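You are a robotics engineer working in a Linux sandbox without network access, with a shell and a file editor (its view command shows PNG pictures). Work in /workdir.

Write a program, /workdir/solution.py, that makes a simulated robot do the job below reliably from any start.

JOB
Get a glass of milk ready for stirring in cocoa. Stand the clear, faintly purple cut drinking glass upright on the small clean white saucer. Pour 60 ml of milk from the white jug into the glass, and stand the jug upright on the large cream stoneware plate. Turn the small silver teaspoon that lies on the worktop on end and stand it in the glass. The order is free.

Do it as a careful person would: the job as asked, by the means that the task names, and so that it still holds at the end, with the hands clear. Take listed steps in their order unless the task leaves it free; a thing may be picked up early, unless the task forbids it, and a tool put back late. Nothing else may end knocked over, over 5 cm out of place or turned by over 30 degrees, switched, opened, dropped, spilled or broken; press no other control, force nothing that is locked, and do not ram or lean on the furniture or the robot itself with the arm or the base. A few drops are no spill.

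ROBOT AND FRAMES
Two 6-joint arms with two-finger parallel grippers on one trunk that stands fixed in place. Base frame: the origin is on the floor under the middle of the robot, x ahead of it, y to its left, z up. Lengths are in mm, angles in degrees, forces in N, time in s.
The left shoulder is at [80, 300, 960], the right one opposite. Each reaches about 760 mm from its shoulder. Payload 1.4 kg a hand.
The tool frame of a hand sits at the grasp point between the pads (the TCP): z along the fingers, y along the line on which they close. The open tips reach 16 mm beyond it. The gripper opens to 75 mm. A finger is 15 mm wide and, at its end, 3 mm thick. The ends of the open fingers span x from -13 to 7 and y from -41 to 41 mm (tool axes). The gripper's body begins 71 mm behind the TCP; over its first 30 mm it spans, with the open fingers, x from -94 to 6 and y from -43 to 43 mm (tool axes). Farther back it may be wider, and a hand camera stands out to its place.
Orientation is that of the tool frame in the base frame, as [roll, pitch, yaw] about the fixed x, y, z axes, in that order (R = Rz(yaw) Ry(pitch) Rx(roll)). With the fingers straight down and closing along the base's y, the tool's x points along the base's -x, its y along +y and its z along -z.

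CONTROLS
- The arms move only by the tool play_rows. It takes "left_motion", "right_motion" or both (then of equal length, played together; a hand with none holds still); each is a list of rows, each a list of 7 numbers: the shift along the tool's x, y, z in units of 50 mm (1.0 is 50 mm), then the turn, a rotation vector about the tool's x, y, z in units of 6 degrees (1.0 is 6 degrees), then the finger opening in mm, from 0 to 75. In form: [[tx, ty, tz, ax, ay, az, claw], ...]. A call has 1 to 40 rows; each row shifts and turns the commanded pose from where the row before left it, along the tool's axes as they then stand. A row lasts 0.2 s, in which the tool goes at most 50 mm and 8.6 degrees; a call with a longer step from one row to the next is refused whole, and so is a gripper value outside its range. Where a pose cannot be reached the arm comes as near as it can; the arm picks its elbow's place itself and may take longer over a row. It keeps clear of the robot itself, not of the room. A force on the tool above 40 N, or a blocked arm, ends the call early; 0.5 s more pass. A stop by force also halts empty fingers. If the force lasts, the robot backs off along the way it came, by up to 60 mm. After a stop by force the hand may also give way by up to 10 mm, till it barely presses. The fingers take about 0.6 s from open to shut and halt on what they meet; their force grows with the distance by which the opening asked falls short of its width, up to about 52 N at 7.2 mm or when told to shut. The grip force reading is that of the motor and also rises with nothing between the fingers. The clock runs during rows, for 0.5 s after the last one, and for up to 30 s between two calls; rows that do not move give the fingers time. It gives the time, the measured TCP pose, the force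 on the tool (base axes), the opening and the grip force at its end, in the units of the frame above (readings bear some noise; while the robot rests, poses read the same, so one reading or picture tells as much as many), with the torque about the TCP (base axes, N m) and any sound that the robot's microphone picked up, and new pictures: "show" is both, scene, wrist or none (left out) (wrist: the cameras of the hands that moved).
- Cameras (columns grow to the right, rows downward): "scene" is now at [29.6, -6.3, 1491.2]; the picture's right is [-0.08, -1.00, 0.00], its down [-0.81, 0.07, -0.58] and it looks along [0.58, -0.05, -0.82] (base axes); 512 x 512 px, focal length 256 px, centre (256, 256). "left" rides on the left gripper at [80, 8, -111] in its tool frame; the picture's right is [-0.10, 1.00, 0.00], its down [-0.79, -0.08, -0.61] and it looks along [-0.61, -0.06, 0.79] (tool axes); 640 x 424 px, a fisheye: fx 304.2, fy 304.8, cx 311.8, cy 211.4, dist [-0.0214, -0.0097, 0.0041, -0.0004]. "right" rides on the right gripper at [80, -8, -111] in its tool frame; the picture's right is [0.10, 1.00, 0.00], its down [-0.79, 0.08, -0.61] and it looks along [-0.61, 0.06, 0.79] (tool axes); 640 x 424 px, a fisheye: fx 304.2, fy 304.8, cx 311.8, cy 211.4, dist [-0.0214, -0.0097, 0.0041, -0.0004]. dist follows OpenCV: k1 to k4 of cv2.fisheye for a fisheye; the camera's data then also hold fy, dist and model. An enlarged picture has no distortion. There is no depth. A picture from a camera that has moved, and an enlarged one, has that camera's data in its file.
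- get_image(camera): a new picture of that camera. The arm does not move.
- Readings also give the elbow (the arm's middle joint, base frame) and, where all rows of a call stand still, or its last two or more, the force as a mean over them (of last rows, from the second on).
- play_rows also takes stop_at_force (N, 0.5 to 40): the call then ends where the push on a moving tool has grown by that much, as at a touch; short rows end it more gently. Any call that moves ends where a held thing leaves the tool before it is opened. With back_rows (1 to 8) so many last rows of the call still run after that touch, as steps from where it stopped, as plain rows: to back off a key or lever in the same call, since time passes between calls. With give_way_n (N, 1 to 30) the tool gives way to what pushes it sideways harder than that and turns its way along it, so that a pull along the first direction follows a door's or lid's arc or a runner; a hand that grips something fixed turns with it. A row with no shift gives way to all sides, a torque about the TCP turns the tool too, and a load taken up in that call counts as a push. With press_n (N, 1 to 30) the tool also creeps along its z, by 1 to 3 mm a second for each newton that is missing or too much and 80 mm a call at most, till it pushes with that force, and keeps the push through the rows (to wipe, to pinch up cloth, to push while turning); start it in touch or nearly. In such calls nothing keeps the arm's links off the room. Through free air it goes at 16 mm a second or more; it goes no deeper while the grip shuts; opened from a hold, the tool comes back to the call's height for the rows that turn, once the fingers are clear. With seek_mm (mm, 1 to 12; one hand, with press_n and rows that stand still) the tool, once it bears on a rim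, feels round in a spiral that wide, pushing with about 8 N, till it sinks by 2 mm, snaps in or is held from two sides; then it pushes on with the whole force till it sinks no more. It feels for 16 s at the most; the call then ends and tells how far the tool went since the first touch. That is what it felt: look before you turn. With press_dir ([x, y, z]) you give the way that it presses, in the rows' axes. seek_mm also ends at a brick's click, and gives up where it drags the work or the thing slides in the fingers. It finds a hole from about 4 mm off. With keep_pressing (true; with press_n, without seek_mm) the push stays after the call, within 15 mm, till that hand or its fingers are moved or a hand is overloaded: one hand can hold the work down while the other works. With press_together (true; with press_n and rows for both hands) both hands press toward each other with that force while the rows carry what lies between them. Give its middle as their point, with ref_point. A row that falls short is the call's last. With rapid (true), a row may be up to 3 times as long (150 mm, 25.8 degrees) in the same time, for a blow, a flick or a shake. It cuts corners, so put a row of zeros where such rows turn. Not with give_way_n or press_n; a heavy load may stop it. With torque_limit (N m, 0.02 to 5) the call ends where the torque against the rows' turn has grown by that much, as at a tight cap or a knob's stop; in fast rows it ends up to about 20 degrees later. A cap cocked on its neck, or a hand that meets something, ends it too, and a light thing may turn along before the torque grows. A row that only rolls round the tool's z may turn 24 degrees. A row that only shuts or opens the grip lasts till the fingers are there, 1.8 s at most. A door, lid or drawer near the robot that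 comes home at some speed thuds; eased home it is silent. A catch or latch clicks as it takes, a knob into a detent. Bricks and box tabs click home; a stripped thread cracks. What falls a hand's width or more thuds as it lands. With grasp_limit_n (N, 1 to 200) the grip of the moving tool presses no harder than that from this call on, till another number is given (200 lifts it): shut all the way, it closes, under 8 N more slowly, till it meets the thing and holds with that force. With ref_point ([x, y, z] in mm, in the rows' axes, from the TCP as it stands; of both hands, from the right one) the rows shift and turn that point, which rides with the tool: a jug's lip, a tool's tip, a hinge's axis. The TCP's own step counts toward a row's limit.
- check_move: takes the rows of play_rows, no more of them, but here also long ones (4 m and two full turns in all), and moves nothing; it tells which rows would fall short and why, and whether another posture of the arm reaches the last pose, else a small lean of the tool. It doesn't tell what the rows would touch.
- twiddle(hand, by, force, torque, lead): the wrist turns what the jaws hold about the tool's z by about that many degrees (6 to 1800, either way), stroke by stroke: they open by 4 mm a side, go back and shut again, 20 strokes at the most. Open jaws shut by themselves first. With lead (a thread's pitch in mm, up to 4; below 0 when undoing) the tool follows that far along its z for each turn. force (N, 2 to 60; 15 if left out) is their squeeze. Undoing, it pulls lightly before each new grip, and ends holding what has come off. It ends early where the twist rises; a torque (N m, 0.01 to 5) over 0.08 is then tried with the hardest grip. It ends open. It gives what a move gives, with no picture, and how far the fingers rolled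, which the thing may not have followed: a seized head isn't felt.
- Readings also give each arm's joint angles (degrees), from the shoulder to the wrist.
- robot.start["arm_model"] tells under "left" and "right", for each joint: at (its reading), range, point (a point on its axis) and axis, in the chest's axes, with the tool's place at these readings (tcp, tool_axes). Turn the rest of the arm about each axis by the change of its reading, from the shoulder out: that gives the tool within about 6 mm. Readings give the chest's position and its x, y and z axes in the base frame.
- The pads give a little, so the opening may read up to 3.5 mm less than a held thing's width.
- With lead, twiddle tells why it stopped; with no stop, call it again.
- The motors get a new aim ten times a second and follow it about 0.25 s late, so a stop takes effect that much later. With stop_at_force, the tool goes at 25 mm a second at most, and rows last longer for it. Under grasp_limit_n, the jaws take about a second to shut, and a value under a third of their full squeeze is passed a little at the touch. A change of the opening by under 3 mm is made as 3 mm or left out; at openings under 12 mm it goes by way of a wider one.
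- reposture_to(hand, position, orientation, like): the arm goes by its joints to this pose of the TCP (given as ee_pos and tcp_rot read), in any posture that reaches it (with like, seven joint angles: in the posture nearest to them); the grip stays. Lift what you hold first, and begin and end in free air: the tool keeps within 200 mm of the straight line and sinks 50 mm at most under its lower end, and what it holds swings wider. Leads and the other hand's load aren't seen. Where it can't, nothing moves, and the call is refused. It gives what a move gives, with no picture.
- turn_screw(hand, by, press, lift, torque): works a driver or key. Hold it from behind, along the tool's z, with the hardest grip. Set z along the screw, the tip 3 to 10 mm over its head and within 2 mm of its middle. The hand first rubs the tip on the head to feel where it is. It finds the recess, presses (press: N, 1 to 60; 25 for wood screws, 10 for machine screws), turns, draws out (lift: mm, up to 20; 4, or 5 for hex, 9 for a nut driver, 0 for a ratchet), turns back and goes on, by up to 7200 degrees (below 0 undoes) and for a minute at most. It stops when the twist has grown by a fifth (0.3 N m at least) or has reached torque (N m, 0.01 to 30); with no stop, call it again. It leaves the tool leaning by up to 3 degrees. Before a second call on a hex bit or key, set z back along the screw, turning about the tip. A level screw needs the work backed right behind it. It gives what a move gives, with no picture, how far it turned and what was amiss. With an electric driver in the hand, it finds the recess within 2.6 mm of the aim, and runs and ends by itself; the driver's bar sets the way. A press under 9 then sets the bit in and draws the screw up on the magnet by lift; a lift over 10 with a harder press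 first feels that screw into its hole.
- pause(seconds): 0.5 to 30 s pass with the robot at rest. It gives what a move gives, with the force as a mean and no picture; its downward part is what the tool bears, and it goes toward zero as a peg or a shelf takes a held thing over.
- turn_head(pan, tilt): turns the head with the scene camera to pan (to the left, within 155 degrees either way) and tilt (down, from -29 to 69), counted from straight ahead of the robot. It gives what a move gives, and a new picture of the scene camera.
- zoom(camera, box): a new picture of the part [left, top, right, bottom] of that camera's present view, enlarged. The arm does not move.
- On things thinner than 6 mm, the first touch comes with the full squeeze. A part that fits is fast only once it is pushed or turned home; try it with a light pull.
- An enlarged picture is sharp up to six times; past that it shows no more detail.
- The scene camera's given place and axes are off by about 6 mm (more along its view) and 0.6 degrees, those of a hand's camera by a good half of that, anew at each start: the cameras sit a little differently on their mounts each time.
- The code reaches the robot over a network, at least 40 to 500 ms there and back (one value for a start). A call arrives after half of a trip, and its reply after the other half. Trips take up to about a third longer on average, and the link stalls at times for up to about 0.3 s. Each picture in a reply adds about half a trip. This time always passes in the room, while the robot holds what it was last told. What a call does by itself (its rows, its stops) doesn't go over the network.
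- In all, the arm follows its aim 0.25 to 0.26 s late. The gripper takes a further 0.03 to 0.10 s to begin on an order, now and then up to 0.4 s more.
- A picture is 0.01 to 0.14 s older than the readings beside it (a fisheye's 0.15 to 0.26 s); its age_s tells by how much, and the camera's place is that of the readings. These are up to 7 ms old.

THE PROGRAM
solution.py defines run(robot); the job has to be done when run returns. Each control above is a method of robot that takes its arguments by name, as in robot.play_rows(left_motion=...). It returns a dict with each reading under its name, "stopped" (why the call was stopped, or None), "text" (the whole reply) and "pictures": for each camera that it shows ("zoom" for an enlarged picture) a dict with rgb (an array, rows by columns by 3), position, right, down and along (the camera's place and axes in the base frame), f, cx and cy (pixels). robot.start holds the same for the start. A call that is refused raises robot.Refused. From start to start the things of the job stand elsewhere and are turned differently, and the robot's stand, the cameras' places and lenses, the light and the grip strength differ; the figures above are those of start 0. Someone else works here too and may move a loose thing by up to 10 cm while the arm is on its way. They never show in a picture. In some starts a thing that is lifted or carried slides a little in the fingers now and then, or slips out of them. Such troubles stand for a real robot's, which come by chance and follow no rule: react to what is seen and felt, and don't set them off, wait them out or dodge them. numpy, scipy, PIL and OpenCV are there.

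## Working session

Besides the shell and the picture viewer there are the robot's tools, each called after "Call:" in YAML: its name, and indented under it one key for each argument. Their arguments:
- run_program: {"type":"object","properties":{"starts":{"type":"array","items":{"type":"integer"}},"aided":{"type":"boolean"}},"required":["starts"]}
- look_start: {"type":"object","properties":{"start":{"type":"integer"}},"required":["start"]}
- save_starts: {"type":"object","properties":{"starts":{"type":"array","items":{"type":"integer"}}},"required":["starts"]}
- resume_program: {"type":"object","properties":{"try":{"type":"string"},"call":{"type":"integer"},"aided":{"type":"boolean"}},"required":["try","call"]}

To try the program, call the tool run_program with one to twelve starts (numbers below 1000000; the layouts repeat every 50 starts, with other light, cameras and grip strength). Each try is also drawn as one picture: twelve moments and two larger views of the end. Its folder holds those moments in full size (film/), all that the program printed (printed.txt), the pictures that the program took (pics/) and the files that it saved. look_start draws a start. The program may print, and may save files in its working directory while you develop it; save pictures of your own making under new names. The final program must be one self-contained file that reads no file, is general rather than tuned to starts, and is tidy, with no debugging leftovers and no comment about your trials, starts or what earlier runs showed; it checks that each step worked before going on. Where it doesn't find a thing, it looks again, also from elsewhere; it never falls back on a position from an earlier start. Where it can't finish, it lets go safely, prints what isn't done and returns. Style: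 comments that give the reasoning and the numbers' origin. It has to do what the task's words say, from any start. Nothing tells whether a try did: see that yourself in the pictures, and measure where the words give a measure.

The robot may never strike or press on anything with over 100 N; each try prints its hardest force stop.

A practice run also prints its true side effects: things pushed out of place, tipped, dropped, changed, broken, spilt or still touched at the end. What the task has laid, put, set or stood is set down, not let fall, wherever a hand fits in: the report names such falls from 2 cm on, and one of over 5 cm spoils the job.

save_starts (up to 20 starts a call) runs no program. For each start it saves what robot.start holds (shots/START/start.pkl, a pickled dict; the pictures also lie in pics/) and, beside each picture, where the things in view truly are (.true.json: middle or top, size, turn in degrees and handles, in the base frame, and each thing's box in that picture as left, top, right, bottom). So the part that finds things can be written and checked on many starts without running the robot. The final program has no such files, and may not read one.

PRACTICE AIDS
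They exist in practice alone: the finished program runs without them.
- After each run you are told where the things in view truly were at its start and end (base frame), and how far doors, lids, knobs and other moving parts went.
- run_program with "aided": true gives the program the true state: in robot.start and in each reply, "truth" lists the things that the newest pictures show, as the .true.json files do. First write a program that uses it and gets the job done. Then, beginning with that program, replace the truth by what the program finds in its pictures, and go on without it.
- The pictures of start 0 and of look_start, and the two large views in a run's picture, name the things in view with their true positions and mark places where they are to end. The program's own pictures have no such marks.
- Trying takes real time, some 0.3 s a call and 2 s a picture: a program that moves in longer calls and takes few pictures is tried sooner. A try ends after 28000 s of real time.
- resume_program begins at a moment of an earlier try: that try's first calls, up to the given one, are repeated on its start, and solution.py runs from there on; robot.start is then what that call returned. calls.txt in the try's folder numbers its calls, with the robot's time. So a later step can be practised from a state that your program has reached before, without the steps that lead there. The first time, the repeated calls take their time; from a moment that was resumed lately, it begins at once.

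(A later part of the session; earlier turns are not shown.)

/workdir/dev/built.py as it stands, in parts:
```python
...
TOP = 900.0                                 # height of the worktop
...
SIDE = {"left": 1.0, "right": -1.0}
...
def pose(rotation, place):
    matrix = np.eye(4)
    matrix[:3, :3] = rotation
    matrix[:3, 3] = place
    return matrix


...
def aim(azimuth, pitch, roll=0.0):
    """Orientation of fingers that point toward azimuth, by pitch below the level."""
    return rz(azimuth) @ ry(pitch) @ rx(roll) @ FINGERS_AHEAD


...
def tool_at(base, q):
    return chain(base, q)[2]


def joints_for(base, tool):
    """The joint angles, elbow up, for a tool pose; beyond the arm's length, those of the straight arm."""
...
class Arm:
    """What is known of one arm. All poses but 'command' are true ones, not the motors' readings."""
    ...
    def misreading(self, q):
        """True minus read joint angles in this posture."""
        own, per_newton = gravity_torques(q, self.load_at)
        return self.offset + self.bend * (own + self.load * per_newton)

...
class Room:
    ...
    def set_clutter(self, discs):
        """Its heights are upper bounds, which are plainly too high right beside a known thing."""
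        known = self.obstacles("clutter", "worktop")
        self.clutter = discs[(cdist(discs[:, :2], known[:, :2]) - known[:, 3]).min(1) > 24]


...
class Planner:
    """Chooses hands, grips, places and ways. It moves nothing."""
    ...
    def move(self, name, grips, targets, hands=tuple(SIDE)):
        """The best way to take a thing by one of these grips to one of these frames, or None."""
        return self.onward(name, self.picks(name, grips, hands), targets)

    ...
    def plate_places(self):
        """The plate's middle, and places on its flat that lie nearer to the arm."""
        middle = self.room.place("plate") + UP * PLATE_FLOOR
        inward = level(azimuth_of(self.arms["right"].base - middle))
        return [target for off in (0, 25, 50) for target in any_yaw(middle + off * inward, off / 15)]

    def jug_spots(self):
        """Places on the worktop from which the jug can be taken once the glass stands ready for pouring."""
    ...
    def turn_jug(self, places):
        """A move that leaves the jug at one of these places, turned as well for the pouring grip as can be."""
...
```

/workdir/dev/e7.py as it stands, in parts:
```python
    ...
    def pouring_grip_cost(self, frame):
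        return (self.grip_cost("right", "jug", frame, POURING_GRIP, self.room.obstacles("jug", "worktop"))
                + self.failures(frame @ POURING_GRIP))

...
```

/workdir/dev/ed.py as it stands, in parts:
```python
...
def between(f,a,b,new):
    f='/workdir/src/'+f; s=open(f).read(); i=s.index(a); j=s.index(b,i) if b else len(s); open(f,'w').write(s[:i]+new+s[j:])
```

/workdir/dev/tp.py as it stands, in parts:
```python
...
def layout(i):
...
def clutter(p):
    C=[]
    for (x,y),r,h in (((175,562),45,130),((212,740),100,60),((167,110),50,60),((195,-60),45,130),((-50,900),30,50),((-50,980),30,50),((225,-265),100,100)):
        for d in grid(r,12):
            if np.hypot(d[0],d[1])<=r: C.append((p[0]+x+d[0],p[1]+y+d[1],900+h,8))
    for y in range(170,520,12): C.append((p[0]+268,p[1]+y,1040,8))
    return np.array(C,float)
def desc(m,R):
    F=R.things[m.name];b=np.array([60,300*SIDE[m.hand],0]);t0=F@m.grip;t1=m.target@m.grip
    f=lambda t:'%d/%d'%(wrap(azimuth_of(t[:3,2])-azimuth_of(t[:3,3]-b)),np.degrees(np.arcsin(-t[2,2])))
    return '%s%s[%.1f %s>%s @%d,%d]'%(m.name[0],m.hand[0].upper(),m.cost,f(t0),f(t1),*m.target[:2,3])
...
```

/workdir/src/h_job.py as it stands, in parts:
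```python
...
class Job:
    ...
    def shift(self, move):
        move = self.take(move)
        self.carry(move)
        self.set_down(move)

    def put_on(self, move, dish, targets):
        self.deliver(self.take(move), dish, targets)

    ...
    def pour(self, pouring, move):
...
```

```bash
cd /workdir; sed -n 1,290p src/h_job.py
```

```text
# ------------------------------------------------------------------------------------------------
# The job
# ------------------------------------------------------------------------------------------------

# Parked, the hands are out of the scene camera's view of the worktop.
PARK = {"left": pose(aim(45, 55), [330, 560, 1120]), "right": pose(aim(-30, 55), [330, -470, 1120])}

# Poses of the left hand (x, y, z, azimuth, pitch, roll), mirrored for the right one. They lie above
# all that stands on the front of a worktop. Those for the calibration turn every wrist joint widely.
CALIBRATION_POSES = [(360, 360, 1110, -20, 50, 0), (470, 370, 1110, -50, 45, 20), (560, 310, 1100, 5, 35, 0),
                     (540, 190, 1105, -35, 40, -65), (450, 140, 1100, -40, 45, 0), (400, 150, 1100, 10, 60, 0),
                     (400, 220, 1100, 15, 55, 75), (380, 280, 1100, -25, 58, -75), (470, 260, 1080, -5, 62, 0),
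                     (480, 300, 1130, 15, 35, -40)]
LOOKOUTS = [(330, 330, 1100, 0, 68, 0), (340, 170, 1100, -30, 68, 0), (480, 240, 1100, -20, 55, 0)]

# The least score of a true fit; the likeliest wrong places score well under these.
SURE = {"glass": 0.38, "jug": 0.45, "spoon": 0.27, "saucer": 0.5, "plate": 0.5}


def mirrored(hand, x, y, z, azimuth, pitch, roll):
    return pose(aim(azimuth * SIDE[hand], pitch, roll * SIDE[hand]), [x, y * SIDE[hand], z])


def box_around(place, reach, height):
    return lattice((-reach, reach), (-reach, reach), (0, height)).reshape(-1, 3) + place


class Job:
    """Looks, takes the next step that the worktop's state calls for, parks the hands, and looks again."""

    def __init__(self, robot):
        self.robot = robot
        self.body = Body(robot)
        self.arms = self.body.arms
        self.room = Room()
        self.plan = Planner(self.arms, self.room)
        self.held = None                    # the move that brings the held thing back to where it stood
        self.snug = (0.0, 0.0)              # the openings between which it has not slid
        self.near = {}                      # for a hand among the things: how to open, how far to back out
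        self.milk = 0.0                     # ml, as last measured
        self.dry_pours = 0                  # that ended with the jug tipped fully and milk still missing
        self.calibrated = False
        self.view = None                    # of the last survey
        self.spoon_taken = False            # toward the glass, since that survey

    # Getting ready ------------------------------------------------------------------------------

    def unfold(self):
        """The hands may hang before the worktop's edge: they rise there, and only then go out."""
        self.body.play({hand: straight(arm.goal, moved(arm.goal, UP * max(0, 1000 - arm.goal[2, 3])), 30)
                        for hand, arm in self.arms.items()})
        self.body.play({hand: arm.by_joints(arm.goal, tool_at(
            arm.base, [joints_for(arm.base, arm.goal)[0], -10, 85, 75, 0, 0])) for hand, arm in self.arms.items()})
        for hand in SIDE:
            self.body.resync(hand)
        self.body.head_picture = self.robot.turn_head(pan=0, tilt=48)["pictures"]["scene"]

    def both_to(self, poses, **options):
        """Both hands, high over the worktop, to these poses; they rest there for a sharp picture."""
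        self.body.play({hand: arm.by_joints(arm.goal, poses[hand]) + [poses[hand]] * 3
                        for hand, arm in self.arms.items()}, **options)

    def calibrate(self):
        self.both_to(PARK)
        head_view = self.whole_view(1000, 1120, 720)
        shots = []
        for numbers in CALIBRATION_POSES:
            self.both_to({hand: mirrored(hand, *numbers) for hand in SIDE}, show="wrist")
            reply = self.body.reply
            shots += [(hand, reply, details(self.body.hand_view(hand, reply["pictures"][hand]), 450))
                      for hand in SIDE]
        self.both_to(PARK)
        calibrate(self.body, head_view, shots)
        self.calibrated = True

    # Looking ------------------------------------------------------------------------------------

    def whole_view(self, x=860, z=1010, focal=660):
        """The scene camera's view of the worktop as far as x and z, at nearly a pixel a millimetre."""
        return self.body.head_view([(NEAR[0], y, TOP) for y in (-600, 560)] + [(x, 0, z)], focal)

    def find(self, name, finder, low=NEAR, high=FAR):
        """Search a view for a thing between two corners; note and return its frame, or None."""
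        fits = finder.search(low, high, TOP, 24 if name == "spoon" else 6)
        if name in self.room.things:        # where it is expected, a poorer fit will do
            score, frame = finder.refine(self.room.things[name], range(0, 360, 6))
            fits.append((score + 0.2 * SURE[name], frame))
        score, frame = max(fits, key=lambda fit: fit[0])
        NOTE('find', name, score, frame)
        if score < SURE[name]:
            return None
        self.room.things[name] = frame
        return frame

    def set_on_support(self, name, finder):
        """One picture does not tell near from high: slide a thing along its ray to what it stands on."""
        frame = self.room.things[name]
        ray = finder.view.eye - frame[:3, 3]
        rise = self.room.support(frame[:3, 3]) - frame[2, 3]
        if abs(rise) > 1:
            self.room.things[name] = finder.refine(moved(frame, ray * rise / ray[2]))[1]

    def survey(self):
        """Find all things and the clutter. Each thing that is found is left out for the next ones."""
        room, view = self.room, self.whole_view()
        middle = np.array([550, 0, TOP])
        finders, missing = {}, []
        for name in ("glass", "jug", "plate", "saucer"):
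            finders[name] = Finder(view, name, middle)
            if self.find(name, finders[name]) is None:
                missing.append(name)
                room.things.pop(name, None)
            else:
                room.hide(view, name)
        for name in {"glass", "jug"} - set(missing):
            self.set_on_support(name, finders[name])
        if "plate" in room.things:
            room.edge = front_edge(view, min(room.place(name)[0] - room.bulk(name)[0, 4] / 2 for name in room.things))
        if self.spoon_taken and "glass" in room.things:
            room.spoon_in_glass = mouth_changed(self.view, view, room.place("glass"))
        self.view, self.spoon_taken = view, False
        front = [room.edge + 15, -400], [room.edge + 330, FAR[1]]
        if self.find("spoon", Finder(view, "spoon", middle), *front) is not None:
            room.spoon_in_glass = False
            room.hide(view, "spoon")
        else:
            room.things.pop("spoon", None)
            missing += ["spoon"] * (not room.spoon_in_glass)
        room.set_clutter(find_clutter(view, room.edge))
        for name in missing:
            if not self.look_around(name) and name != "spoon":      # without it, the rest can be done
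                raise Trouble(f"the {name} is not to be seen")

    def look_around(self, name):
        """Search for a thing with the hands' cameras; tell whether it was found."""
        for numbers in LOOKOUTS:
            self.both_to({hand: mirrored(hand, *numbers) for hand in SIDE}, show="wrist")
            for hand in SIDE:
                view = self.body.hand_view(hand, self.body.reply["pictures"][hand])
                for other in set(self.room.things) - set(DISHES):
                    self.room.hide(view, other)
                middle = view.eye + 230 * level(numbers[3] * SIDE[hand])
                finder = Finder(view, name, np.r_[middle[:2], TOP])
                if self.find(name, finder, middle[:2] - (150, 220), middle[:2] + 220) is not None:
                    if name not in DISHES:
                        self.set_on_support(name, finder)
                    self.both_to(PARK)
                    return True
        self.both_to(PARK)
        return False

    def confirm(self, name, view):
        """Whether a thing is still where it was seen: no place within 11 cm may fit clearly better.

        The view then corrects its place across the line of sight; along it, a picture tells little.
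        """
        frame, place = self.room.things[name], self.room.place(name)
        for other in {"glass", "jug"} & set(self.room.things) - {name}:
            if name in DISHES or apart(self.room.place(other), view.eye) < apart(place, view.eye):
                self.room.hide(view, other)
        finder, yaws = Finder(view, name, place), range(-6, 7, 3)
        sight = unit(view.eye - place - UP * BULK[name][0][3] / 2)
        fits = [finder.refine(pose(frame[:3, :3], other), yaws, sight)
                for other in [place, *finder.candidates(place - 110, place + 110, place[2], 4)]]
        score, found = max([fit for fit in fits if gap(fit[1], frame)[0] < 14] + fits[:1], key=lambda fit: fit[0])
        rival = max(fit[0] for fit in fits)
        NOTE('confirm', name, score, found, view=view, was=frame, rival=rival)
        if score < max(rival - 0.1, 0.2):
            return False
        shift = found[:3, 3] - place
        rotation = (found if name == "spoon" else frame)[:3, :3]        # the jug's yaw shows best from above
        self.room.things[name] = pose(rotation, place + (shift - sight * (shift @ sight)) * [1, 1, 0])
        return True

    def look_closely(self, hand, name):
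        if not self.confirm(name, self.body.hand_view(hand)):
            raise Trouble(f"the {name} is not where it was seen")

    def stayed(self, name):
        """Whether the scene camera sees a thing at its known place; if not, it finds the new one."""
        place = self.room.place(name)
        view = self.body.head_view(box_around(place, self.room.bulk(name)[0, 4] + 15, BULK[name][0][3]), 720)
        if self.confirm(name, view):
            return True
        view = self.whole_view()
        if self.held:
            self.room.hide(view, self.held.name)
        if self.find(name, Finder(view, name, place)) is None:
            raise Trouble(f"the {name} is not where it was seen")
        return False

    # Handling -----------------------------------------------------------------------------------

    def go(self, hand, end, mm=20.0, rest=0):
        """Straight to a pose, mm a row."""
        self.body.play({hand: straight(self.arms[hand].goal, end, mm) + [end] * rest})

    def travel(self, hand, end, held=None):
        depth, way = self.plan.free_way(hand, end, held)
        if depth > 10 and end is not PARK[hand]:
            raise Trouble(f"the {hand} hand has no free way")
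        self.body.play({hand: way + [end]})

    def set_fingers(self, hand, opening, **options):
        self.arms[hand].opening = opening
        self.body.play({hand: [self.arms[hand].goal] * 2}, **options)

    def weight(self, name):
        gained = {"glass": self.milk / 100 + 0.2 * self.room.spoon_in_glass, "jug": -self.milk / 100}
        return HANDLING[name].weight + gained.get(name, 0.0)

    def holds(self, move):
        low, high = HANDLING[move.name].widths
        return self.arms[move.hand].opening == 0 and low < self.body.width(move.hand) < high

    def has_slid(self):
        return not self.snug[0] < self.body.width(self.held.hand) < self.snug[1]

    def check_hold(self):
        if not self.holds(self.held):
            raise Trouble(f"the {self.held.name} is not in the fingers")
        if self.has_slid():
            raise Trouble(f"the {self.held.name} has slid in the fingers")

    def approach(self, move):
        """Look at the thing from close by, and once more just before the fingers reach it."""
        hand, name, handling = move.hand, move.name, HANDLING[move.name]
        self.arms[hand].opening = handling.opening
        stops = stops_before(name, move.grip)
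        self.travel(hand, self.room.things[name] @ stops[0])
        self.look_closely(hand, name)
        for stop in stops[1:]:
            self.go(hand, self.room.things[name] @ stop, rest=1)
            self.near[hand] = handling.opening, handling.approach / 2
            self.look_closely(hand, name)
        tool = self.room.things[name] @ move.grip
        self.near[hand] = handling.opening, handling.approach
        self.go(hand, backed(tool, 0.4 * handling.approach), 15)
        self.body.settle(hand, 1.5)
        off = apply(inverse(self.arms[hand].goal), self.body.tool(hand)[:3, 3])
        if abs(off[1]) > 4 or np.linalg.norm(off) > 9:
            raise Trouble(f"the {hand} hand does not get to the {name}")
        # The soft arm turns 10 mm too deep into some 2 N, which keeps the fingertips on the worktop.
        self.go(hand, moved(tool, -10 * UP) if name == "spoon" else tool, 0.1 * handling.approach)
        if name != "spoon":
            self.body.settle(hand, 2.5, 1)
        NOTE('at grip', name, hand, self.body.tool(hand), tool)

    def take(self, move):
        """Grip a thing; return the move with the grip as it has turned out."""
        hand, name, arm, handling = move.hand, move.name, self.arms[move.hand], HANDLING[move.name]
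        self.plan.failed.append(self.room.things[name] @ move.grip)
        self.approach(move)
        self.set_fingers(hand, 0, grasp_limit_n=handling.squeeze)
        if not self.holds(move):
            raise Trouble(f"the {name} is not in the fingers")
        self.plan.failed.pop()
        # Glass and jug taper, so a slide changes the opening: by 0.7 mm for 5 to 9 mm, and by twice
        # as much on the jug's shoulder. Their slope may also lift the closing hand.
        slack = 9 if name == "spoon" else 1.4 if move.grip is POURING_GRIP else 0.7
        self.snug = (self.body.width(hand) - slack, self.body.width(hand) + slack)
        frame = self.room.things[name]
        if name != "spoon":
            move = move._replace(grip=moved(move.grip, UP * (self.body.tool(hand) - frame @ move.grip)[2, 3]))
        NOTE('gripped', self.body.width(hand), move.grip[2, 3].round())
        self.held = move._replace(target=frame)
        arm.load, arm.load_at = self.weight(name), apply(inverse(move.grip), handling.balance)
        return move

    def carry(self, move):
        """Bring the held thing to just above its target, feeling every 8 cm that it hangs right."""
        hand, name, slid = move.hand, move.name, self.has_slid()
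        planned = self.plan.carry_way(move, -5, 25 * slid)
        if not planned:
            raise Trouble(f"there is no way to carry the {name}")
        way = planned[1]
        legs = [way[first:first + 5] for first in range(1, len(way), 5)]
        for leg in [straight(self.arms[hand].goal, way[0], 6) + way[:1], *legs]:
            self.body.play({hand: leg})
            self.room.things[name] = leg[-1] @ inverse(move.grip)
            NOTE('leg', self.body.width(hand), (self.body.tool(hand) - leg[-1])[:3, 3])
            self.body.settle(hand, 9, 1)
            if not slid:
                self.check_hold()
        self.body.settle(hand, 2)

    def set_down(self, move):
        """Lower the held thing, leave its weight to what it stands on, let go and back out."""
```

```bash
cd /workdir; sed -n 290,540p src/h_job.py; cat dev/tail.py dev/tp.py dev/tpall.sh dev/mk.sh dev/ed.py
```

```text
        """Lower the held thing, leave its weight to what it stands on, let go and back out."""
        hand, arm, tool = move.hand, self.arms[move.hand], move.target @ move.grip
        self.go(hand, moved(tool, UP), 5)
        arm.load = 0.0
        self.go(hand, moved(tool, -2 * UP), rest=1)
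        NOTE('at set', move.name, hand, self.body.tool(hand), tool)
        self.room.things[move.name] = move.target
        self.let_go(hand)

    def let_go(self, hand):
        opening, distance = self.near[hand]
        self.held, self.arms[hand].load = None, 0.0
        self.set_fingers(hand, opening)
        del self.near[hand]
        self.go(hand, backed(self.arms[hand].goal, distance), 12)

    def deliver(self, move, dish, targets):
        """Carry the held thing over a dish and set it down once the dish is seen to be there."""
        for _ in range(3):
            self.carry(move)
            seen = self.room.place(dish)
            if self.stayed(dish):
                self.set_down(move._replace(target=moved(move.target, (self.room.place(dish) - seen) * [1, 1, 0])))
                return
            move = self.onward(targets())
        raise Trouble(f"the {dish} does not stay in its place")

    def onward(self, targets):
        """A new move for the held thing."""
        move = self.plan.onward(self.held.name, [(0, self.held.hand, self.held.grip)], targets)
        if not move:
            raise Trouble(f"there is no place for the {self.held.name}")
        return move

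    def park(self):
        for hand, arm in self.arms.items():
            if gap(arm.goal, PARK[hand])[0] > 20:
                self.travel(hand, PARK[hand])
                self.body.resync(hand)

    def put_away(self, attempt):
        """Set the held thing down on a safe spot; if that has failed twice, right where it is."""
        move, arm = self.held, self.arms[self.held.hand]
        here = arm.goal @ inverse(move.grip)
        if move.name == "spoon":
            if gap(here, move.target)[0] > 30:          # first out of the glass, should it hang in it
                self.go(move.hand, moved(arm.goal, UP * np.interp(arm.goal[2, 3], [1000, 1020, 1160], [20, 140, 0])))
                self.travel(move.hand, moved(move.target @ move.grip, 45 * UP), self.plan.spoon_parts(move.grip))
            self.spoon_taken = False
        elif attempt < 2:
            self.room.things[move.name] = here
            move = self.plan.resting_place(move)
            if apart(here[:3, 3], move.target[:3, 3]) > 3:
                self.carry(move)
        else:
            place = [*here[:2, 3], self.room.support(here[:3, 3])]
            move = move._replace(target=pose(rz(azimuth_of(here[:3, 1]) - 90), place))
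        self.set_down(move)

    def recover(self):
        """After a trouble: put down what is still held, get the hands clear, and tell if that worked."""
        for attempt in range(5):
            try:
                if self.held and self.holds(self.held) and attempt < 4:
                    self.put_away(attempt)
                for hand in list(self.near):
                    self.let_go(hand)
                self.park()
                return True
            except (Trouble, self.robot.Refused) as trouble:
                print("Trouble:", trouble)
        return False

    # The steps ----------------------------------------------------------------------------------

    def shift(self, move):
        move = self.take(move)
        self.carry(move)
        self.set_down(move)

    def put_on(self, move, dish, targets):
        self.deliver(self.take(move), dish, targets)

    def stand_spoon(self, move):
        hand, arm = move.hand, self.arms[move.hand]
        self.take(move)
        self.spoon_taken = True
        self.go(hand, backed(arm.goal, 50), 8)
        for _ in range(3):
            self.check_hold()
            self.travel(hand, moved(move.target @ move.grip, UP * SPOON_ABOVE), self.plan.spoon_parts(move.grip))
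            self.body.settle(hand)
            if self.stayed("glass"):
                break
            move = self.plan.spoon_to_glass([(0, hand, move.grip)])
            if not move:
                raise Trouble("the glass is out of reach")
        self.check_hold()
        self.go(hand, moved(move.target @ move.grip, UP * 15), 12)
        self.body.settle(hand, 2, 1)
        self.go(hand, move.target @ move.grip, 5)
        self.held, arm.load = None, 0.0
        self.room.spoon_in_glass = True
        del self.room.things["spoon"], self.near[hand]
        self.set_fingers(hand, 32)
        self.go(hand, moved(backed(arm.goal, 75), UP * 20), 12)

    def pour(self, pouring, move):
        self.arms["left"].opening = OPEN
        self.travel("left", pouring.watch)
        self.body.settle("left")
        move = self.take(move)
        if not self.stayed("glass"):
            raise Trouble("the glass has been moved")
        self.carry(move)
        if not self.stayed("glass"):
            raise Trouble("the glass has been moved")
        self.fill(pouring.azimuth)
        self.deliver(self.onward(self.plan.plate_places()), "plate", self.plan.plate_places)

    def gauge(self):
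        """A function that measures the milk with the left camera, from where that now is."""
        glass = self.room.place("glass")
        pixels = self.body.hand_view("left").pixels(box_around(glass, 34, 45))
        half = np.ptp(pixels, axis=0).max() / 2
        box = [round(value) for value in (*(pixels.mean(0) - half), *(pixels.mean(0) + half))]

        def measure():
            picture = self.robot.zoom(camera="left", box=box)["pictures"]["zoom"]
            wall = unrolled_wall(self.body.hand_view("left", picture), glass)
            NOTE('wall', self.jug_tilt(), wall, self.body.width('right'))
            self.milk = read_milk(wall)
            NOTE('milk', '%.1f' % self.milk)
        return measure

    def jug_tilt(self):
        return math.degrees(math.acos(min(1.0, (self.arms["right"].goal @ inverse(self.held.grip))[2, 2])))

    def tip(self, azimuth, tilt, step):
        """Tip the jug about its lip to this tilt, by step degrees a row."""
        tilts = np.linspace(self.jug_tilt(), tilt, int(abs(tilt - self.jug_tilt()) / step) + 2)[1:]
        self.body.play({"right": [tipped_jug(self.room.place("glass"), azimuth, each) @ self.held.grip
                                  for each in tilts]})

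    def fill(self, azimuth):
        """Tip the jug a little at a time, each time by less than the missing milk calls for.

        What runs out at a tilt is what the jug cannot hold there, so the flow ends by itself.
        """
        measure, reached = self.gauge(), 44.0
        measure()
        while self.milk < MILK - 3 and reached < MOST_TILT:
            try:
                for tilt in (20, 40):
                    self.tip(azimuth, tilt, 3)
                    self.body.settle("right", 3)
                    self.check_hold()
                self.tip(azimuth, reached, 3)
                while self.milk < MILK + RIPPLES - 1 and reached < MOST_TILT:
                    self.check_hold()
                    reached += np.clip(0.75 * (MILK + RIPPLES - self.milk) / ML_PER_DEGREE, 0.5, 4)
                    self.tip(azimuth, min(reached, MOST_TILT), 1.5)
                    self.robot.pause(seconds=2.5)
                    measure()
            finally:
                self.arms["right"].load = self.weight("jug")
                self.tip(azimuth, 0, 4)
            measure()
        self.dry_pours += self.milk < MILK - 3

    def stands_on(self, name, dish, within):
        return apart(self.room.place(name), self.room.place(dish)) < within

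    def undone(self):
        """What is left of the job, as far as it was seen."""
        seen = set(self.room.things)
        parts = {"the glass is not on the saucer": {"glass", "saucer"} <= seen and self.stands_on("glass", "saucer", 14),
                 f"the glass holds {self.milk:.0f} ml of milk": self.milk > MILK - 5,
                 "the jug is not on the plate": {"jug", "plate"} <= seen and self.stands_on("jug", "plate", 70),
                 "the spoon is not in the glass": self.room.spoon_in_glass}
        return [part for part, done in parts.items() if not done]

    def toward_milk(self):
        """Pour, or make ready for it: the jug has to be turned right, and the glass near and free."""
        plan, on_plate = self.plan, self.stands_on("jug", "plate", 70)
        if plan.pouring_grip_cost(self.room.things["jug"]) > 4.4:
            if move := not on_plate and plan.turn_jug(plan.jug_spots()):
                return self.shift(move)
            if move := plan.turn_jug(plan.plate_places()):
                return self.put_on(move, "plate", plan.plate_places)
        if pour := plan.pour():
            return self.pour(*pour)
        if move := plan.glass_for_pouring():
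            return self.shift(move)
        if move := not on_plate and plan.turn_jug(plan.plate_places()):
            return self.put_on(move, "plate", plan.plate_places)
        if move := "spoon" in self.room.things and plan.spoon_aside():
            return self.shift(move)
        raise Trouble("there is no room for pouring")

    def step(self):
        """Do the next thing. The saucer may be too far back for pouring, so the glass goes there last."""
        plan = self.plan
        if self.milk <= MILK - 5 and self.dry_pours < 2:
            return self.toward_milk()
        if not self.stands_on("jug", "plate", 70):
            if move := plan.move("jug", JUG_GRIPS, plan.plate_places(), ["right"]):
                return self.put_on(move, "plate", plan.plate_places)
        if "spoon" in self.room.things:
            if move := plan.spoon_to_glass(plan.picks("spoon", STANDING_GRIPS, SIDE)):
                return self.stand_spoon(move)
            if move := plan.shift_spoon(plan.spoon_spots("left") or plan.spoon_spots("right")):
                return self.shift(move)
        if not self.stands_on("glass", "saucer", 14):
            if move := plan.move("glass", GLASS_GRIPS, plan.saucer_places()):
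                return self.put_on(move, "saucer", plan.saucer_places)
        raise Trouble("no next step is within reach")


def run(robot):
    job = Job(robot)
    in_a_row = 0
    for _ in range(28):                     # a smooth job takes six to eight rounds
        try:
            if not job.calibrated:
                job.unfold()
                job.calibrate()
            job.survey()
            if not job.undone():
                print(f"Done; the glass holds {job.milk:.0f} ml of milk.")
                return
            job.step()
            job.park()
            in_a_row = 0
        except (Trouble, robot.Refused) as trouble:
            print("Trouble:", trouble)
            NOTE("TROUBLE", str(trouble)[:90])
            in_a_row += 1
            if not job.recover() or in_a_row == 6:
                break
    print("Not done:", "; ".join(job.undone()))


# ---- development only
import pickle as _pickle, time as _time
np.set_printoptions(precision=1, suppress=True, linewidth=170)
NAMES = dict(glass='drinking glass', saucer='saucer', jug='milk jug', plate='large stoneware plate', spoon='teaspoon')
class _Log:
    def __init__(s, robot):
        s._r = robot; s.start = robot.start; s.Refused = robot.Refused; s.log = [('start', {}, robot.start)]; s.truth = {}; s.see(robot.start); s.t = 0
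    def see(s, r):
        for t in r.get('truth') or []: s.truth[t['name']] = t
        s.t = r.get('t', getattr(s, 't', 0))
    def __getattr__(s, name):
        def call(**k):
            if len(s.log) > 600: raise SystemExit('dev abort')
            t0 = _time.time(); r = getattr(s._r, name)(**k); s.see(r); k = dict(k, real=_time.time() - t0)
            s.log.append((name, k, {a: b for a, b in r.items() if a not in ('pictures', 'arm_model')}))
            if r.get('stopped'): _out('STOP', r['stopped'])
            if 'reach' in r.get('text', ''): _out('TEXT', r['text'][:150])
            return r
        return call
NOTES = []; _F = open('notes.txt', 'w')
def _out(*a): print(len(LOG.log) - 1, 't%.0f' % LOG.t, *a, file=_F, flush=True)
def true_frame(name):
    t = LOG.truth.get(NAMES[name])
    if not t: return None
    c = np.array(t['centre'][:2] + [t['foot_top_z'][0]], float); y = t['yaw']
    if name == 'jug': c = c - 20 * level(y); y = wrap(y + 180)
    if name == 'spoon': c = c + 49 * level(y)
    return c, y, t['tilt']
def NOTE(kind, *a, **k):
    if kind in ('find', 'confirm'):
        name, score, F = a; t = true_frame(name); e = ''
        if t: e = 'err %s %s' % (F[:3, 3] - t[0], '%.0f' % wrap(azimuth_of(F[:3, 0]) - t[1]) if name in ('jug', 'spoon') else '') + (' TILT %d' % t[2] if t[2] > 3 else '')
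        _out(kind, name, '%.2f' % score, F[:3, 3].round(), e, 'moved %s rival %.2f' % (F[:2, 3] - k['was'][:2, 3], k['rival']) if k else '')
        if k: k = dict(view=dict(k['view'].__dict__), was=k['was'], truth=t)
    elif kind in ('at grip', 'at set'): _out(kind, a[0], a[1], a[2][:3, 3] - a[3][:3, 3], '%.1f' % gap(a[2], a[3])[1], 'w', LOG.log[-1][2].get(a[1] + '_grip_width'))
    elif kind == 'held':
        t = true_frame(a[0]) if LOG.truth else None
        if t: _out(kind, a[0], t[0] - a[1][:3, 3], 'tilt', t[2])
    elif kind == 'wall': a = (a[0], a[1].astype(np.uint8), *a[2:]); _out(kind, a[0], *a[2:])
    elif kind != 'view': _out(kind, *a)
    NOTES.append((len(LOG.log) - 1, kind, a, k))
def _wrap(name):
    f = getattr(Job, name)
    def g(self, *a, **k):
        m = next((x for x in a if isinstance(x, Move)), None)
        _out('==', name, *([m.name, m.hand, '%.1f' % m.cost, m.target[:3, 3].round()] if m else []))
        return f(self, *a, **k)
    setattr(Job, name, g)
for _n in ('shift', 'put_on', 'stand_spoon', 'pour', 'recover', 'look_around'): _wrap(_n)
_wv = Job.whole_view
def _whole(self, *a):
    v = _wv(self, *a); NOTE('view', view=dict(v.__dict__, clear=v.clear.copy()), truth={n: true_frame(n) for n in NAMES}); return v
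Job.whole_view = _whole
_cal = calibrate
def calibrate(body, *a):
    _cal(body, *a); NOTES.append((len(LOG.log) - 1, 'cal', (), {h: (m.offset, m.bend, m.mount, m.base) for h, m in body.arms.items()}))
    _out('cal', *[(m.offset, m.base) for m in body.arms.values()])
_run = run
def run(robot):
    global LOG
    LOG = _Log(robot); t0 = _time.time()
    try: _run(LOG)
    finally:
        _out('end real %.0f cpu %.0f' % (_time.time() - t0, _time.process_time()))
        _pickle.dump((LOG.log, NOTES), open('log.pkl', 'wb'))
# offline planning test on the known layouts
from lib import *
import json,os
def layout(i):
    t={x['name']:x for x in json.load(open(f'/workdir/shots/{i}/pics/000_scene.true.json'))['things']}
    s=pickle.load(open(f'/workdir/shots/{i}/start.pkl','rb')); T={}
    for k,n in dict(glass='drinking glass',saucer='saucer',jug='milk jug',plate='large stoneware plate',spoon='teaspoon').items():
        c=np.array(t[n]['centre'][:2]+[900.]); y=t[n]['yaw'] if k in('jug','spoon') else 0
        if k=='jug': c=c-20*level(y); y=wrap(y+180)
        if k=='spoon': c=c+49*level(y)
        T[k]=pose(rz(y),c)
    return s,T
def clutter(p):
    C=[]
    for (x,y),r,h in (((175,562),45,130),((212,740),100,60),((167,110),50,60),((195,-60),45,130),((-50,900),30,50),((-50,980),30,50),((225,-265),100,100)):
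        for d in grid(r,12):
            if np.hypot(d[0],d[1])<=r: C.append((p[0]+x+d[0],p[1]+y+d[1],900+h,8))
    for y in range(170,520,12): C.append((p[0]+268,p[1]+y,1040,8))
    return np.array(C,float)
def desc(m,R):
    F=R.things[m.name];b=np.array([60,300*SIDE[m.hand],0]);t0=F@m.grip;t1=m.target@m.grip
    f=lambda t:'%d/%d'%(wrap(azimuth_of(t[:3,2])-azimuth_of(t[:3,3]-b)),np.degrees(np.arcsin(-t[2,2])))
    return '%s%s[%.1f %s>%s @%d,%d]'%(m.name[0],m.hand[0].upper(),m.cost,f(t0),f(t1),*m.target[:2,3])
def sim(i,rng=None):
    s,T=layout(i);R=Room();R.things=T;R.edge=T['plate'][0,3]-150+4;C=clutter(T['plate'][:3,3])
    if rng is not None:
        for _ in range(100):
            n=rng.choice(list(T)); old=T[n]; T[n]=moved(old,rng.uniform(50,100)*level(rng.uniform(0,360)))@pose(rz(rng.uniform(-30,30)*(n in('jug','spoon'))),0)
            R.clutter=C; e=R.edge; R.edge-=20+20*(n=='plate')
            ok=Planner({},R).spot_cost(n,T[n],50)<9; R.edge=e
            if ok: break
            T[n]=old
        o='%s>%d,%d '%(n,*T[n][:2,3])
    else: o=''
    R.set_clutter(C)
    P=Planner({h:Arm(h,s) for h in SIDE},R);poured=False;t=time.time()
    for a in P.arms.values():
        g=np.random.default_rng(i);a.offset=g.normal(0,1,6)*[.3,.3,.3,3,2.5,3];t0=pose(aim(0,90),[420,a.read_base[1],TOP]);q=joints_for(a.read_base,t0);a.base=t0[:3,3]-tool_at(np.zeros(3),q+a.misreading(q))[:3,3]
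    J=Job.__new__(Job); J.plan=P; J.room=R; J.milk=0; J.dry_pours=0; out=[o]
    def mv(m,*a):
        out.append(desc(m,R)+('P' if a and a[0]=='plate' else '')); R.things[m.name]=m.target if m.name!='glass' else pose(np.eye(3),m.target[:3,3])
    def sp(m): out.append(desc(m,R)+'t%.0f'%(90-np.degrees(np.arcsin(-m.grip[2,2])))); R.spoon_in_glass=True; del R.things['spoon']
    def po(p,m):
        out.append('POUR[%.1f g%.1f w%d]'%(p.cost,P.pouring_grip_cost(R.things['jug']),azimuth_of(p.watch[:3,2]))); J.milk=60; R.things['jug']=m.target; J.held=m; R.things['jug']=J.onward(P.plate_places()).target
    J.shift=J.put_on=mv; J.stand_spoon=sp; J.pour=po
    for step in range(10):
        if not J.undone(): return ' '.join(out)+' OK %.0fs'%(time.time()-t)
        try: J.step()
        except Trouble as e: return ' '.join(out)+' FAIL '+str(e)
    return ' '.join(out)+' LOOP'
if __name__=='__main__':
    a,b=int(sys.argv[1]),int(sys.argv[2])
    for i in range(a,b): print(i,sim(i%40,np.random.default_rng(i) if i>=40 else None),flush=True)
python -c "import lib"; (OMP_NUM_THREADS=1 python tp.py $1 $2 > /tmp/tpa & OMP_NUM_THREADS=1 python tp.py $2 $3 > /tmp/tpb; wait; cat /tmp/tpa /tmp/tpb) | sed -E 's/ @[-0-9,]+//g; s/ [-0-9]+\/[0-9]+>[-0-9]+\/[0-9]+//g' | cut -c1-150
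#!/bin/bash
cd /workdir; cat src/[a-z]_*.py "$@" dev/tail.py > solution.py; python -m pyflakes solution.py 2>/dev/null || python -m py_compile solution.py; wc -l solution.py
def sub(f,a,b,n=1):
    f='/workdir/src/'+f; s=open(f).read(); assert s.count(a)>=1,(f,a); assert n==0 or s.count(a)==n,(f,a,s.count(a)); open(f,'w').write(s.replace(a,b))
def between(f,a,b,new):
    f='/workdir/src/'+f; s=open(f).read(); i=s.index(a); j=s.index(b,i) if b else len(s); open(f,'w').write(s[:i]+new+s[j:])
```

```bash
cd /workdir/dev; cat > t51.py <<'EOF'
from tp import *
import tp
old=Planner.turn_jug
def tj(self,places):
    m=old(self,places)
    return m
for i in (8,24,29,3,19,32,1,5,11):
    s,T=layout(i);R=Room();R.things=T;R.edge=T['plate'][0,3]-150+4;C=clutter(T['plate'][:3,3]);R.set_clutter(C)
    P=Planner({h:Arm(h,s) for h in SIDE},R)
    for a in P.arms.values():
        g=np.random.default_rng(i);a.offset=g.normal(0,1,6)*[.3,.3,.3,3,2.5,3];t0=pose(aim(0,90),[420,a.read_base[1],TOP]);q=joints_for(a.read_base,t0);a.base=t0[:3,3]-tool_at(np.zeros(3),q+a.misreading(q))[:3,3]
    c=P.pouring_grip_cost(T['jug'])
    sp=P.jug_spots()
    w=P.turn_jug(sp); p=P.turn_jug(P.plate_places())
    print(i,'%.1f'%c,len(sp),'W',w and (desc(w,R),'%.1f'%P.pouring_grip_cost(w.target)),'P',p and (desc(p,R),'%.1f'%P.pouring_grip_cost(p.target)))
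EOF
python t51.py
```

```text
8 inf 8 W ('jR[15.3 21/38>-42/38 @554,-140]', 'inf') P ('jR[14.9 47/38>-43/38 @630,-330]', 'inf')
24 inf 194 W ('jR[4.3 -31/29>25/29 @644,-175]', '0.0') P ('jR[4.7 -31/29>21/29 @580,-480]', '0.0')
29 inf 82 W ('jR[16.8 42/38>-41/38 @594,-35]', 'inf') P ('jR[16.8 29/38>53/38 @530,-280]', 'inf')
3 inf 259 W ('jR[5.6 37/38>-48/38 @489,-70]', '0.0') P ('jR[6.7 37/38>-52/38 @530,-330]', '0.0')
19 inf 0 W None P ('jR[6.2 -43/38>36/38 @630,-330]', '0.0')
32 inf 0 W None P ('jR[15.7 31/38>-45/38 @630,-330]', 'inf')
1 0.0 145 W ('jR[3.4 -17/38>1/38 @529,-70]', '0.0') P ('jR[3.8 -17/38>8/38 @430,-330]', '0.0')
5 inf 509 W ('jR[5.4 -17/38>-43/38 @509,-105]', '0.0') P ('jR[6.1 -17/38>-45/38 @480,-380]', '0.0')
11 inf 111 W ('jR[5.4 -27/29>42/29 @454,-175]', '0.0') P ('jR[4.9 -27/29>51/29 @530,-430]', '0.0')
```

```bash
cd /workdir/dev; python - <<'EOF'
from ed import *
between('h_job.py','        if plan.pouring_grip_cost(self.room.things["jug"]) > 4.4:','        if pour := plan.pour():','''        if plan.pouring_grip_cost(self.room.things["jug"]) > 4.4:
            # The flat worktop is the safer place to turn it on; the plate's rim has to be crossed.
            places = [(cost + 4, frame) for cost, frame in plan.plate_places()]
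            if move := plan.turn_jug(places if on_plate else places + plan.jug_spots()):
                return self.put_on(move, "plate", plan.plate_places) if move.target[2, 3] > TOP else self.shift(move)
''')
EOF
time bash tpall.sh 0 20 40
```

```text
0  jR[3.9]P gR[7.2] POUR[1.7 g0.0 w-35] sR[10.4] sR[1.1]t12 gR[3.0] OK 4s
1  gL[3.6] POUR[2.0 g3.0 w-25] sL[1.1]t0 gL[3.0] OK 2s
2  FAIL there is no room for pouring
3  jR[5.6] gL[2.1] POUR[0.8 g0.0 w-65] sL[7.6] sL[1.4]t12 gL[4.9] OK 8s
4  jR[3.9]P gL[3.5] POUR[0.8 g0.0 w-65] sL[4.9] sL[0.8]t0 gL[3.1] OK 4s
5  jR[5.4] gL[3.6] POUR[0.8 g0.0 w-65] sL[0.7]t0 gL[3.1] OK 6s
6  jR[15.9] jR[6.3] gL[3.3] POUR[1.1 g0.0 w-55] sL[6.2] sL[1.0]t12 gL[3.0] OK 8s
7  jR[4.0]P gL[3.8] POUR[1.1 g0.0 w-65] sL[8.6] sL[1.9]t22 gL[3.0] OK 3s
8  jR[15.3] jR[8.9]P gL[3.5] POUR[1.3 g0.0 w-65] sL[8.8] sL[2.1]t22 gR[5.0] OK 5s
9  jR[15.3] jR[6.1] gL[3.8] POUR[1.3 g0.0 w-65] sL[5.4] sL[0.9]t0 gL[3.0] OK 8s
10  jR[6.0]P gL[3.8] POUR[1.6 g0.0 w-14] sL[7.8] sL[1.4]t12 gL[3.8] OK 5s
11  jR[5.4] gL[2.2] POUR[1.2 g0.0 w-55] sL[6.1] sL[1.0]t12 gL[3.2] OK 6s
12  gL[3.6] POUR[0.9 g3.0 w-65] sL[1.1]t0 gL[3.1] OK 2s
13  gL[3.1] POUR[0.8 g2.9 w-65] sL[5.1] sL[1.2]t12 gL[3.1] OK 4s
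14  jR[3.6] gL[3.0] POUR[0.8 g0.0 w-65] sL[10.4] sL[2.8]t12 gL[3.1] OK 8s
15  jR[5.8] gL[2.5] POUR[0.8 g0.0 w-65] sL[2.4]t0 gL[3.0] OK 6s
16  jR[4.2] gL[3.7] POUR[0.8 g3.0 w-65] sL[0.9]t0 gL[3.0] OK 4s
17  jR[8.1] gL[4.0] POUR[1.4 g0.0 w-65] sL[11.0] sL[2.2]t0 gL[3.1] OK 6s
18  jR[8.4]P gL[4.0] POUR[1.0 g0.0 w-65] sL[6.6]t12 gL[3.0] OK 3s
19  jR[8.2]P gL[4.0] POUR[1.6 g0.0 w-45] sL[11.1] sL[2.8]t22 gL[3.0] OK 3s
20  gL[3.2] POUR[0.9 g0.0 w-65] sL[6.2] sL[0.8]t0 gR[3.1] OK 5s
21  jR[5.3] gL[2.3] POUR[0.8 g0.0 w-55] sL[5.7]t0 gL[3.1] OK 5s
22  jR[7.8]P gL[3.0] POUR[0.8 g0.0 w-55] sL[0.8]t0 gL[3.1] OK 2s
23  gL[2.2] POUR[0.8 g0.0 w-55] sL[6.8] sL[1.9]t22 gL[3.1] OK 2s
24  jR[4.3] jR[4.1]P gL[4.9] POUR[1.1 g0.0 w-14] sL[9.6] sL[1.5]t12 gR[3.1] OK 4s
25  jR[3.4] gL[2.3] POUR[0.8 g0.0 w-55] sL[8.0] sL[2.5]t0 gL[3.0] OK 5s
26  jR[6.9] gL[3.4] POUR[0.8 g0.7 w-65] sL[0.8]t0 gL[3.0] OK 4s
27  jR[5.4] gL[3.3] POUR[0.8 g0.0 w-65] sL[6.5] sL[1.3]t12 gL[3.0] OK 6s
28  jR[3.9] gL[3.7] POUR[1.7 g0.0 w-35] sL[3.9]t0 gL[3.1] OK 4s
29  jR[16.8] jR[7.8] jR[4.0]P gL[3.9] POUR[1.3 g0.0 w-65] sL[0.9]t0 gL[3.0] OK 6s
30  jR[3.8] gL[2.7] POUR[0.8 g0.0 w-65] sL[2.1]t32 gL[3.0] OK 6s
31  jR[5.8] gL[2.3] POUR[0.8 g0.0 w-65] sL[6.4] sL[2.0]t12 gL[3.0] OK 6s
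32  jR[17.7]P jR[7.7]P gL[4.6] POUR[1.6 g0.0 w-45] sL[11.2] sL[2.8]t12 gL[3.4] OK 4s
33  jR[3.7] gL[2.9] POUR[1.2 g0.0 w-55] sL[0.8]t0 gL[3.0] OK 5s
34  jR[4.0] gL[2.1] POUR[1.2 g0.0 w-55] sL[4.4]t0 gL[4.9] OK 3s
35  gL[3.6] POUR[1.2 g3.0 w-55] sL[7.4] sL[0.8]t0 gL[3.2] OK 3s
36  gL[2.7] POUR[2.2 g0.0 w-14] sL[5.0] sL[0.9]t0 gL[3.1] OK 6s
37  jR[4.6] gL[3.8] POUR[0.8 g3.0 w-65] sL[2.4]t32 gL[3.1] OK 3s
38  jR[5.7] gL[3.9] POUR[1.3 g0.0 w-65] sL[0.6]t0 gL[3.0] OK 4s
39  jR[15.2] jR[7.7] gL[3.0] POUR[1.3 g0.0 w-65] sL[5.7] sL[1.3]t12 gL[3.7] OK 9s
real	1m35.448s
user	3m6.978s
sys	0m0.257s
```

```bash
cd /workdir; rm -rf /tmp/src_v4; cp -r src /tmp/src_v4; bash dev/mk.sh
```

```text
1993 solution.py
```

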